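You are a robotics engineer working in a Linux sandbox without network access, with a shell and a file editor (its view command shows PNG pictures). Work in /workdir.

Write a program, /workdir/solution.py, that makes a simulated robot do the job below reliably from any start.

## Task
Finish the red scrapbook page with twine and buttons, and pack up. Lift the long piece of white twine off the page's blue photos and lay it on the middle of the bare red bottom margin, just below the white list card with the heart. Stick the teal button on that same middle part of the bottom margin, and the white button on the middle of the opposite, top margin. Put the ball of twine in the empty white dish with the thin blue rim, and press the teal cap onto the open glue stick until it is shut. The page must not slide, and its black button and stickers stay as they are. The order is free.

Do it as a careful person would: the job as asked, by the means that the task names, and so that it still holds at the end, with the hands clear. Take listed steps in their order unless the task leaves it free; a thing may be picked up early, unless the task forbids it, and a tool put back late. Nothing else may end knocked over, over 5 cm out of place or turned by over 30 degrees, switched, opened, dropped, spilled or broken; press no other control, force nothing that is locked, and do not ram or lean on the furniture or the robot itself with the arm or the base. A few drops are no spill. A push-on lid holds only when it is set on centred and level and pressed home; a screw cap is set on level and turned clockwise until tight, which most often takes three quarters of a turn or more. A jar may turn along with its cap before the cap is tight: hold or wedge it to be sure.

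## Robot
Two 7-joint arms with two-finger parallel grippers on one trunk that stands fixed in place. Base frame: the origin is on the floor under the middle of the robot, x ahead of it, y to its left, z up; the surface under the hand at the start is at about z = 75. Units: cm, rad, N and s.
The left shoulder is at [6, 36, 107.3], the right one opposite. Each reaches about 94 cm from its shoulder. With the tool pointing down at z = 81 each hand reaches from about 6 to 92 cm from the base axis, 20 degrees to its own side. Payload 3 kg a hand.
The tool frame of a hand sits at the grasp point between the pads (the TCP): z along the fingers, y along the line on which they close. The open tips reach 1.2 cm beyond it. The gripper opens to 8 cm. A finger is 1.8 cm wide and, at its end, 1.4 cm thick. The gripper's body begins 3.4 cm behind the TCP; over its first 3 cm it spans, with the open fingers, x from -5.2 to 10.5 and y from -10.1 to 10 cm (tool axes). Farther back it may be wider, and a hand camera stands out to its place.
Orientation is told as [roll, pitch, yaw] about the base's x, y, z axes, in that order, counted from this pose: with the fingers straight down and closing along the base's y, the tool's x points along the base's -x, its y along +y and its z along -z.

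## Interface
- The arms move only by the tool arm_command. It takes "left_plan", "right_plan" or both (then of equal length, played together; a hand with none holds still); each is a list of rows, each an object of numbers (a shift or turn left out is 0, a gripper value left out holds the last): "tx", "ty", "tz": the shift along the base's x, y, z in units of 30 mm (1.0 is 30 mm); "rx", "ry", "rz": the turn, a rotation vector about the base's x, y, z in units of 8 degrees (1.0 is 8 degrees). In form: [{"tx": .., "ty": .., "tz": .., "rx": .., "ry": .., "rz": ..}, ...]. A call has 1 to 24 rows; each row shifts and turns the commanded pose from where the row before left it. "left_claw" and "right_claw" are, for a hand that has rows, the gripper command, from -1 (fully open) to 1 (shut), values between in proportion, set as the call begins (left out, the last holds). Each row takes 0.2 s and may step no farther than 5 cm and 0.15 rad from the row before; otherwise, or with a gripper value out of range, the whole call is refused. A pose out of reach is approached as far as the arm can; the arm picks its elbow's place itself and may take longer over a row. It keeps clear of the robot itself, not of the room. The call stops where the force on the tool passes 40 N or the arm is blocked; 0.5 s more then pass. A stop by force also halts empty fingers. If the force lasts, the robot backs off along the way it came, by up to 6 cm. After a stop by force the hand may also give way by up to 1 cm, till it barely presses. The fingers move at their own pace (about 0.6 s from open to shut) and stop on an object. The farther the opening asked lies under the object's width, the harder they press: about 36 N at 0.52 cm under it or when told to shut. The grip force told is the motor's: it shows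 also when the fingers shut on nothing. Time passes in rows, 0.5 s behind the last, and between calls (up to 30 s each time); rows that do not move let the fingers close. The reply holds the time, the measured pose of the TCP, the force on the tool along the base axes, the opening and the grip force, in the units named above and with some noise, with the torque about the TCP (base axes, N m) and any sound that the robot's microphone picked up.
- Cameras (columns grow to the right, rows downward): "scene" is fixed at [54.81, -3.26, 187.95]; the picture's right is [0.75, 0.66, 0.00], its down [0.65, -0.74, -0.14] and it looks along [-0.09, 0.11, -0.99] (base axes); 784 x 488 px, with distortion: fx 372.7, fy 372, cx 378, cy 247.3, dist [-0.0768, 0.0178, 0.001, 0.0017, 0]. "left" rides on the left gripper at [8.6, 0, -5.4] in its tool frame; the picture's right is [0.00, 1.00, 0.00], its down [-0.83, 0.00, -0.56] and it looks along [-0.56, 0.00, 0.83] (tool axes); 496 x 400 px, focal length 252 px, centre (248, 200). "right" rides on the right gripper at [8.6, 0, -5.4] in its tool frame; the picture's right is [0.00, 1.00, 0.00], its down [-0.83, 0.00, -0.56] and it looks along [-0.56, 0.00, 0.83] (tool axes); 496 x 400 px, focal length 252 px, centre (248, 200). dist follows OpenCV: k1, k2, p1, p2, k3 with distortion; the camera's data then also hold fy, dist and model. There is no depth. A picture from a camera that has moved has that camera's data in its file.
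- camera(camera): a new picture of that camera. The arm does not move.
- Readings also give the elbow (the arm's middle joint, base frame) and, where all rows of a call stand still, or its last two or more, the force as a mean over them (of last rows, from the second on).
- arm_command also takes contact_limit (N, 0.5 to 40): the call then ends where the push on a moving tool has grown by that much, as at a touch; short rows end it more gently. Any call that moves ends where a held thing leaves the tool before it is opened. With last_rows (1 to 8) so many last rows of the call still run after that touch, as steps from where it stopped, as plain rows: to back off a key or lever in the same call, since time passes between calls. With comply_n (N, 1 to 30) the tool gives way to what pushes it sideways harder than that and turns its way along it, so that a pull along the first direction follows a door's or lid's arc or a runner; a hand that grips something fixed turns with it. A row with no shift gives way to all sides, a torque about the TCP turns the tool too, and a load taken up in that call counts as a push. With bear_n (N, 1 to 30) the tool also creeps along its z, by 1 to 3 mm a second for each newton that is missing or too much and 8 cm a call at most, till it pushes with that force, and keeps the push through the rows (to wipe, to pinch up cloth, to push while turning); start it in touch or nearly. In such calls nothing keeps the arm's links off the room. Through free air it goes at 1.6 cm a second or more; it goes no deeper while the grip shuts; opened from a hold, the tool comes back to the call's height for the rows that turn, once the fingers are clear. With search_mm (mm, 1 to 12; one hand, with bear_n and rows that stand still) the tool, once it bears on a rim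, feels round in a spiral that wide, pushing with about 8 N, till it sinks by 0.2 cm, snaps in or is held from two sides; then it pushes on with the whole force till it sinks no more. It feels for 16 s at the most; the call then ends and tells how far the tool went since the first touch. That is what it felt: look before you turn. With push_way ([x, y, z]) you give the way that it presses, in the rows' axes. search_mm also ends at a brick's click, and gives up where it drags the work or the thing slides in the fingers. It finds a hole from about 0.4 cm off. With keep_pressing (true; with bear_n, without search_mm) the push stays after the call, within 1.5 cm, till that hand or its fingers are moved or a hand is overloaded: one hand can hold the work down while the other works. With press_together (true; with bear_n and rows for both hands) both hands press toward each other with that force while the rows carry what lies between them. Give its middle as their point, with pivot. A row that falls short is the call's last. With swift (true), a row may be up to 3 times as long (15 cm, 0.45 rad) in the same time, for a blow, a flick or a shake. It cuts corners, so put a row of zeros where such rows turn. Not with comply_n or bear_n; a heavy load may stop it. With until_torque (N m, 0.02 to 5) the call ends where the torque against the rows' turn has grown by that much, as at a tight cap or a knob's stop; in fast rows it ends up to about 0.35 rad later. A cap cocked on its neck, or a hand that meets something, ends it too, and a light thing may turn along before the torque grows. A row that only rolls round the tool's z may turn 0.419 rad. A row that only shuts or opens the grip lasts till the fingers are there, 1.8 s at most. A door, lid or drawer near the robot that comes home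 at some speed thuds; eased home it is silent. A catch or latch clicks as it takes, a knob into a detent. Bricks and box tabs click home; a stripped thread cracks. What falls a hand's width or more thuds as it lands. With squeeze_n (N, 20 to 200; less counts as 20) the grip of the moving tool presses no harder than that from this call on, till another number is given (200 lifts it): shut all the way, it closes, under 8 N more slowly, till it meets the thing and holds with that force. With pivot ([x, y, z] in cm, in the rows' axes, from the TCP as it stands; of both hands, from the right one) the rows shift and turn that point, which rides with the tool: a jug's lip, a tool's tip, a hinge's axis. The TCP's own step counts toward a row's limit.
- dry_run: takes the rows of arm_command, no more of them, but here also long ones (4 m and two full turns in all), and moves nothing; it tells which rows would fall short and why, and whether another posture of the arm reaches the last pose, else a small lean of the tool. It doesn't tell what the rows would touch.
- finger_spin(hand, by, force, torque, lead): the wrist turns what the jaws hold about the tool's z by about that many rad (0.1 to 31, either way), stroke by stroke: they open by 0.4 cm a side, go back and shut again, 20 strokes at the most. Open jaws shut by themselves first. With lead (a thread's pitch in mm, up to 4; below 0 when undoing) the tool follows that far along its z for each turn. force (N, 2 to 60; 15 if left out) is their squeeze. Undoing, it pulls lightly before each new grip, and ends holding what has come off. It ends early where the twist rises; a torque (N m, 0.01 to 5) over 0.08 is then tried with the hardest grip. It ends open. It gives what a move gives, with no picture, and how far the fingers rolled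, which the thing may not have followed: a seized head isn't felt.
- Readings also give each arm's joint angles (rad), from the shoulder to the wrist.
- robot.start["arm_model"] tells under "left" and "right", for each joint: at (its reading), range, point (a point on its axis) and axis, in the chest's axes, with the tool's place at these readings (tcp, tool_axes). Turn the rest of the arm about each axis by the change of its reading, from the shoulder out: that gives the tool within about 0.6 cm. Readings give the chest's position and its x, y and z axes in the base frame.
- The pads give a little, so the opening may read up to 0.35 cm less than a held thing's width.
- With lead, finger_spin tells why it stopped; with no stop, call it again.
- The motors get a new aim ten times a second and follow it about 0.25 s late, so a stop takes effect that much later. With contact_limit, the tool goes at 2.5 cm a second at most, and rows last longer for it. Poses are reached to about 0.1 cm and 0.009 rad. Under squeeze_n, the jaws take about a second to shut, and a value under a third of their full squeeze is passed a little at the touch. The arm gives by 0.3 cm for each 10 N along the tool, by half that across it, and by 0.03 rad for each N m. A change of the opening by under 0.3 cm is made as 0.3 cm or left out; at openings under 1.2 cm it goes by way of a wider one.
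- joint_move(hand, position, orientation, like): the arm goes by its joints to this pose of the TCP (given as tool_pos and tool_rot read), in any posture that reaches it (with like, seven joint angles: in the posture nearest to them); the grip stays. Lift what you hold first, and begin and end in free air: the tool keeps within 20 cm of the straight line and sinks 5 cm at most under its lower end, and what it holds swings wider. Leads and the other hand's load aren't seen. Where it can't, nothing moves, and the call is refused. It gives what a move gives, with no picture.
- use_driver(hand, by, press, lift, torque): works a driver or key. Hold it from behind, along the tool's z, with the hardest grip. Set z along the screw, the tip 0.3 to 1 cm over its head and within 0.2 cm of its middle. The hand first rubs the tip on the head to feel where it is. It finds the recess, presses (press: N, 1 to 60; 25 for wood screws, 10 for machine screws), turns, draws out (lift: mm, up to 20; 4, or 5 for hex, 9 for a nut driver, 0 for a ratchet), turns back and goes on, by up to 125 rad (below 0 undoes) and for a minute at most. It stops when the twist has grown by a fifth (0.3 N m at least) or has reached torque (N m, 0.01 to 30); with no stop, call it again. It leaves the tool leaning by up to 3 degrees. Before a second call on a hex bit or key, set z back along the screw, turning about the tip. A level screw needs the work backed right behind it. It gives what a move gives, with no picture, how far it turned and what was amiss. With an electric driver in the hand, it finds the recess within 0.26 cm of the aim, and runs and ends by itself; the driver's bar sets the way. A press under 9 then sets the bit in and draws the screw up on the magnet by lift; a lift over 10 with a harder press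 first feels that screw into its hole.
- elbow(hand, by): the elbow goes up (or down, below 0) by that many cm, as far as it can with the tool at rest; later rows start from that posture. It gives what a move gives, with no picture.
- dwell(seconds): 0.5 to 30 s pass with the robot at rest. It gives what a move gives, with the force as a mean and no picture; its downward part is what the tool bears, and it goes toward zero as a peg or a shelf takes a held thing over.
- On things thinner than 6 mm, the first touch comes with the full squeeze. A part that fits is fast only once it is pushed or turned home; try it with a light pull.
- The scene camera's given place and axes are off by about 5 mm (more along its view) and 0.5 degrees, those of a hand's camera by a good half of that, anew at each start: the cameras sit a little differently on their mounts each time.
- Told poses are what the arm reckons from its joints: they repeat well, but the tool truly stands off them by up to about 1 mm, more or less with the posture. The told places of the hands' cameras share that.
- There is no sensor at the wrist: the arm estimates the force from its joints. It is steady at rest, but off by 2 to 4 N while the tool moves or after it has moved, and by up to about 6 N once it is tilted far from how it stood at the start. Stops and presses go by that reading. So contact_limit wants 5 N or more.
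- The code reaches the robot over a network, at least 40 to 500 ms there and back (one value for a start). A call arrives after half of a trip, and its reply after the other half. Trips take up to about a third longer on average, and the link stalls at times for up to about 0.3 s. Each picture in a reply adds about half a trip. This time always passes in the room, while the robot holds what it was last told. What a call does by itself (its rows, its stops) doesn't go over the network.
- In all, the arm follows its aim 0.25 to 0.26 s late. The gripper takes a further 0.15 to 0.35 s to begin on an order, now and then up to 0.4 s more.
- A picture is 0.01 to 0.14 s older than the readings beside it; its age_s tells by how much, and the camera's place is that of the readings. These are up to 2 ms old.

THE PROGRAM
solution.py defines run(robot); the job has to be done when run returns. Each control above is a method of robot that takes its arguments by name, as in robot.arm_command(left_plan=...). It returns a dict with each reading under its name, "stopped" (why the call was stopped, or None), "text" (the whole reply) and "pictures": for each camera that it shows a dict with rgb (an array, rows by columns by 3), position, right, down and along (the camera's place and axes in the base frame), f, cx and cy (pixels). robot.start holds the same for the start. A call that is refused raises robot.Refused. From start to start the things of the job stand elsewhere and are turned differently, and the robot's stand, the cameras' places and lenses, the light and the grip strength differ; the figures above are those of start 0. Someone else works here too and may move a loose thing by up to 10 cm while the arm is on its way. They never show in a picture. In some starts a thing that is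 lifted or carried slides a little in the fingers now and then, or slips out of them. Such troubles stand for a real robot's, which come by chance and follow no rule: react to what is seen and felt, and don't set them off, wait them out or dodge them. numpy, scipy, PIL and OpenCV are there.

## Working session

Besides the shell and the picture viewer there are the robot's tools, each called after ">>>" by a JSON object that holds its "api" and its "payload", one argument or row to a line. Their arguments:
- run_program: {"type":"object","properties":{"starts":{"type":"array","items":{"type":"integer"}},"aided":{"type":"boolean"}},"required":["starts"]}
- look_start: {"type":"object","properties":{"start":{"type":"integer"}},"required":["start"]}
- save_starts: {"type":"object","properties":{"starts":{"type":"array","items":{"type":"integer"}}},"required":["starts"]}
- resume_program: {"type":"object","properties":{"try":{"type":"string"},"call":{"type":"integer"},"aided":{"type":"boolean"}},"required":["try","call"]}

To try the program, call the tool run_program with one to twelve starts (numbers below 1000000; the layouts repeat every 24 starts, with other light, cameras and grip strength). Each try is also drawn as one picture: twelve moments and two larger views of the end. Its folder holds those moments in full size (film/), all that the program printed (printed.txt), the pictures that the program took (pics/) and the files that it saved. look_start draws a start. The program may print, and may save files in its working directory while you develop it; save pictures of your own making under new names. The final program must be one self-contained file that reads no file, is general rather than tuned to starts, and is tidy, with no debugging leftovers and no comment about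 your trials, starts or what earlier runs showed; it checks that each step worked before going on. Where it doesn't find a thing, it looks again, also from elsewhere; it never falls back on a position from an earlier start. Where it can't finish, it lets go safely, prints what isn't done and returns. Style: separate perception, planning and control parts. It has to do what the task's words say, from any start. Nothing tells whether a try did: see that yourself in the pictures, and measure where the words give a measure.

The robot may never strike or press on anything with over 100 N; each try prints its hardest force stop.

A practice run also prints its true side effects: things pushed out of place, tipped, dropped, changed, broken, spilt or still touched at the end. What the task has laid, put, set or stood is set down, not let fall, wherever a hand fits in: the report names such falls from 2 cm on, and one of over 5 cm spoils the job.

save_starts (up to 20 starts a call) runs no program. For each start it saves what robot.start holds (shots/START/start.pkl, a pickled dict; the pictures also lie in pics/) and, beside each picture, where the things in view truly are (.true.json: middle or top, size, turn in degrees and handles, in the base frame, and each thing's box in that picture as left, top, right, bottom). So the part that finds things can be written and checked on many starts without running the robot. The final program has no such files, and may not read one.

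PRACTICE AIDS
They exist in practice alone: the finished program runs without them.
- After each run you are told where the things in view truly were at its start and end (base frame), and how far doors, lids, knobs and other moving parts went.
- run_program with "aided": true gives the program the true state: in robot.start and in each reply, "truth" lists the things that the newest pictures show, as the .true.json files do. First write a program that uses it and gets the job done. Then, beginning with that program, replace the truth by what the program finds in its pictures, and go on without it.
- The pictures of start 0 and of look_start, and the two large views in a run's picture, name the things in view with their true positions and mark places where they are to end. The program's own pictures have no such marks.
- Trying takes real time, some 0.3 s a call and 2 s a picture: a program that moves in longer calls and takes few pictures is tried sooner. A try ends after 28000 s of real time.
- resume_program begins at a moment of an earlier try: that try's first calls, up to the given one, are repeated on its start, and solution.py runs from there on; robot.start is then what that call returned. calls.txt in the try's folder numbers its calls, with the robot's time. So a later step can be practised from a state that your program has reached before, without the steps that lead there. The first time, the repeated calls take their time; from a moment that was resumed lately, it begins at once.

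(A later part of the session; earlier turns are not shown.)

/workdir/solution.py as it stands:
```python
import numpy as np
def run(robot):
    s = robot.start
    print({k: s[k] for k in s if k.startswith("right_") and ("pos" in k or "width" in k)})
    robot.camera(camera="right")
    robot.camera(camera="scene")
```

>>> {"api": "resume_program", "payload": {
  "try": "053_start190",
  "call": 113
}}

```text
start 190: the program ran to its end; ended at 247 s after 2 calls; force stops 0; side effects: none; picture: runs/055_start190/film.png
truly, at the start (base frame, cm): long piece of twine middle [67.8, -3.1, 75.5]; page bottom margin top [56.8, 5.4, 75.0], turned -95.0 degrees; self-adhesive button middle [31.1, 0.2, 75.3], turned -52.0 degrees; page top margin top [82.5, -0.4, 75.0], turned -95.0 degrees; self-adhesive button middle [24.7, 3.9, 75.3], turned -146.0 degrees; ball of twine middle [43.2, 28.9, 78.3], turned -155.0 degrees; bead dish middle [28.4, 19.5, 76.2], turned 0.0 degrees; glue stick middle [28.5, -20.9, 79.1], turned -1.0 degrees; brown tape roll middle [68.7, 28.6, 75.3], turned -90.0 degrees; self-adhesive button middle [67.0, -28.5, 75.3], turned -90.0 degrees; self-adhesive button middle [67.5, -33.5, 75.3], turned -65.0 degrees; short piece of twine middle [64.1, 8.7, 75.3]; self-adhesive button middle [62.1, 7.5, 75.4], turned -70.0 degrees; film strip paper middle [59.3, 33.9, 75.0], its own corners [[56.6, 34.8, 75.0], [57.7, 31.6, 75.0], [62.0, 33.1, 75.0], [61.0, 36.3, 75.0]], 100% lying open; paper film frame middle [63.2, 35.6, 75.3], its own corners [[61.7, 36.1, 75.2], [62.1, 34.4, 75.2], [64.6, 35.1, 75.3], [64.2, 36.9, 75.3]], 100% lying open; paper camera middle [59.3, 36.2, 75.2], its own corners [[57.5, 38.4, 75.2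], [56.4, 35.8, 75.2], [61.1, 33.9, 75.2], [62.2, 36.5, 75.3]], 100% lying open
truly, at the end (base frame, cm): long piece of twine middle [56.1, 6.3, 75.1]; page bottom margin top [56.8, 5.5, 75.0], turned -95.0 degrees; self-adhesive button middle [31.1, 0.2, 75.3], turned -52.0 degrees; page top margin top [82.5, -0.4, 75.0], turned -95.0 degrees; self-adhesive button middle [24.6, -5.0, 75.3], turned -135.0 degrees; ball of twine middle [28.4, 19.5, 79.1], turned 180.0 degrees; bead dish middle [28.4, 19.5, 76.2], turned 0.0 degrees; self-adhesive button middle [62.1, 7.6, 75.4], turned -70.0 degrees; paper word strip middle [56.0, 41.4, 75.1], its own corners [[55.8, 42.8, 75.1], [55.7, 40.0, 75.1], [56.2, 39.9, 75.1], [56.3, 42.8, 75.1]], 100% lying open; paper label middle [56.9, 40.8, 75.2], its own corners [[56.9, 42.2, 75.2], [56.4, 39.5, 75.2], [56.9, 39.3, 75.2], [57.4, 42.1, 75.2]], 100% lying open; black paper offcut middle [56.6, 38.6, 75.0], its own corners [[52.5, 39.2, 75.0], [55.8, 35.1, 75.0], [60.4, 37.5, 75.0], [57.6, 42.7, 75.0]], 100% lying open; short piece of twine middle [64.2, 8.7, 75.3]; small paper flag middle [57.4, 39.3, 75.2], its own corners [[57.0, 39.0, 75.2], [57.0, 38.9, 75.2], [57.8, 38.6, 75.2], [57.7, 40.7, 75.2]], 100% lying open; starry paper card middle [58.8, 42.6, 75.1], its own corners [[56.7, 46.1, 75.1], [56.3, 38.6, 75.1], [61.0, 39.1, 75.2], [61.2, 46.6, 75.2]], 100% lying open; white tape roll middle [59.5, 41.8, 75.7], turned -90.0 degrees; paper ticket middle [59.5, 41.9, 75.2], its own corners [[57.6, 42.7, 75.2], [59.6, 39.7, 75.2], [61.4, 41.0, 75.3], [59.4, 44.0, 75.2]], 100% lying open
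{'right_tool_pos': [24.7, 3.94, 77.2], 'right_grip_width': 4.0}
```

>>> {"api": "resume_program", "payload": {
  "try": "053_start193",
  "call": 142
}}

```text
start 193: the program ran to its end; ended at 309 s after 2 calls; force stops 0; side effects: none; picture: runs/056_start193/film.png
truly, at the start (base frame, cm): long piece of twine middle [72.8, -18.0, 75.5]; page bottom margin top [61.8, -9.5, 75.0], turned -95.0 degrees; self-adhesive button middle [51.8, -29.2, 75.3], turned -123.0 degrees; page top margin top [87.5, -15.4, 75.0], turned -95.0 degrees; self-adhesive button middle [40.5, -1.6, 75.3], turned 165.0 degrees; ball of twine middle [47.7, 20.2, 78.3], turned 154.0 degrees; bead dish middle [44.1, 42.9, 76.2], turned 176.0 degrees; glue stick middle [38.2, -34.8, 79.1], turned -122.0 degrees; glue stick cap middle [47.0, -39.0, 76.7], turned -90.0 degrees; paper film frame middle [68.2, 20.6, 75.3], its own corners [[66.7, 21.2, 75.2], [67.1, 19.4, 75.2], [69.6, 20.1, 75.3], [69.2, 21.9, 75.3]], 100% lying open; paper camera middle [64.3, 21.2, 75.2], its own corners [[62.5, 23.4, 75.2], [61.4, 20.8, 75.2], [66.1, 19.0, 75.2], [67.2, 21.5, 75.3]], 100% lying open; film strip paper middle [64.3, 19.0, 75.0], its own corners [[61.6, 19.8, 75.0], [62.7, 16.6, 75.0], [67.0, 18.1, 75.0], [66.0, 21.4, 75.0]], 100% lying open; paper pennant middle [64.6, 21.7, 75.2], its own corners [[63.3, 21.7, 75.2], [63.3, 21.5, 75.2], [66.3, 20.5, 75.3], [65.4, 23.1, 75.2]], 100% lying open; paper clock face middle [64.5, 21.6, 75.1], its own corners [[63.1, 23.0, 75.1], [63.1, 20.1, 75.1], [66.0, 20.2, 75.2], [66.0, 23.1, 75.2]], 100% lying open; round paper tag middle [67.7, 22.9, 75.3], its own corners [[65.7, 24.8, 75.2], [65.7, 20.8, 75.3], [69.7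, 21.0, 75.4], [69.7, 25.1, 75.3]], 100% lying open; small paper flag middle [62.4, 24.3, 75.2], its own corners [[62.0, 24.1, 75.2], [62.0, 23.9, 75.2], [62.8, 23.6, 75.2], [62.7, 25.7, 75.2]], 100% lying open
truly, at the end (base frame, cm): long piece of twine middle [61.9, -9.2, 75.1]; page bottom margin top [61.8, -9.6, 75.0], turned -95.0 degrees; self-adhesive button middle [43.2, -24.7, 75.3], turned -142.0 degrees; page top margin top [87.5, -15.4, 75.0], turned -95.0 degrees; self-adhesive button middle [62.6, -10.7, 75.3], turned -157.0 degrees; ball of twine middle [44.1, 42.9, 79.1], turned -176.0 degrees; bead dish middle [44.1, 42.9, 76.2], turned 176.0 degrees; glue stick middle [38.2, -34.8, 79.1], turned -122.0 degrees; glue stick cap middle [38.2, -34.8, 83.0], turned -98.0 degrees; ticket booth sticker middle [73.3, -23.2, 75.6], turned -90.0 degrees; self-adhesive button middle [72.0, -43.5, 75.3], turned -90.0 degrees; scrapbook page middle [74.7, -12.1, 75.2], turned -95.0 degrees; self-adhesive button middle [67.1, -7.5, 75.4], turned -70.0 degrees; heart sticker middle [70.3, -10.1, 75.2], turned -90.0 degrees; self-adhesive button middle [72.5, -48.5, 75.3], turned -65.0 degrees; short piece of twine middle [69.1, -6.3, 75.3]
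{'right_tool_pos': [51.7, -29.24, 77.56], 'right_grip_width': 4.56}
```

```bash
cd /workdir && cp ckpt_052.py solution.py && cmp solution.py runs/053_start199/solution.py && cmp solution.py runs/052_start176/solution.py && echo "identical to the tried program" && cd /tmp && python -c "
import importlib.util as u
s=u.spec_from_file_location('s','/workdir/solution.py'); m=u.module_from_spec(s); s.loader.exec_module(m); print(m.run)" && grep -nE "open\(|imread|np\.load|pickle|truth|imwrite" /workdir/solution.py
```

```text
identical to the tried program
<function run at 0x7f5320635b20>
```

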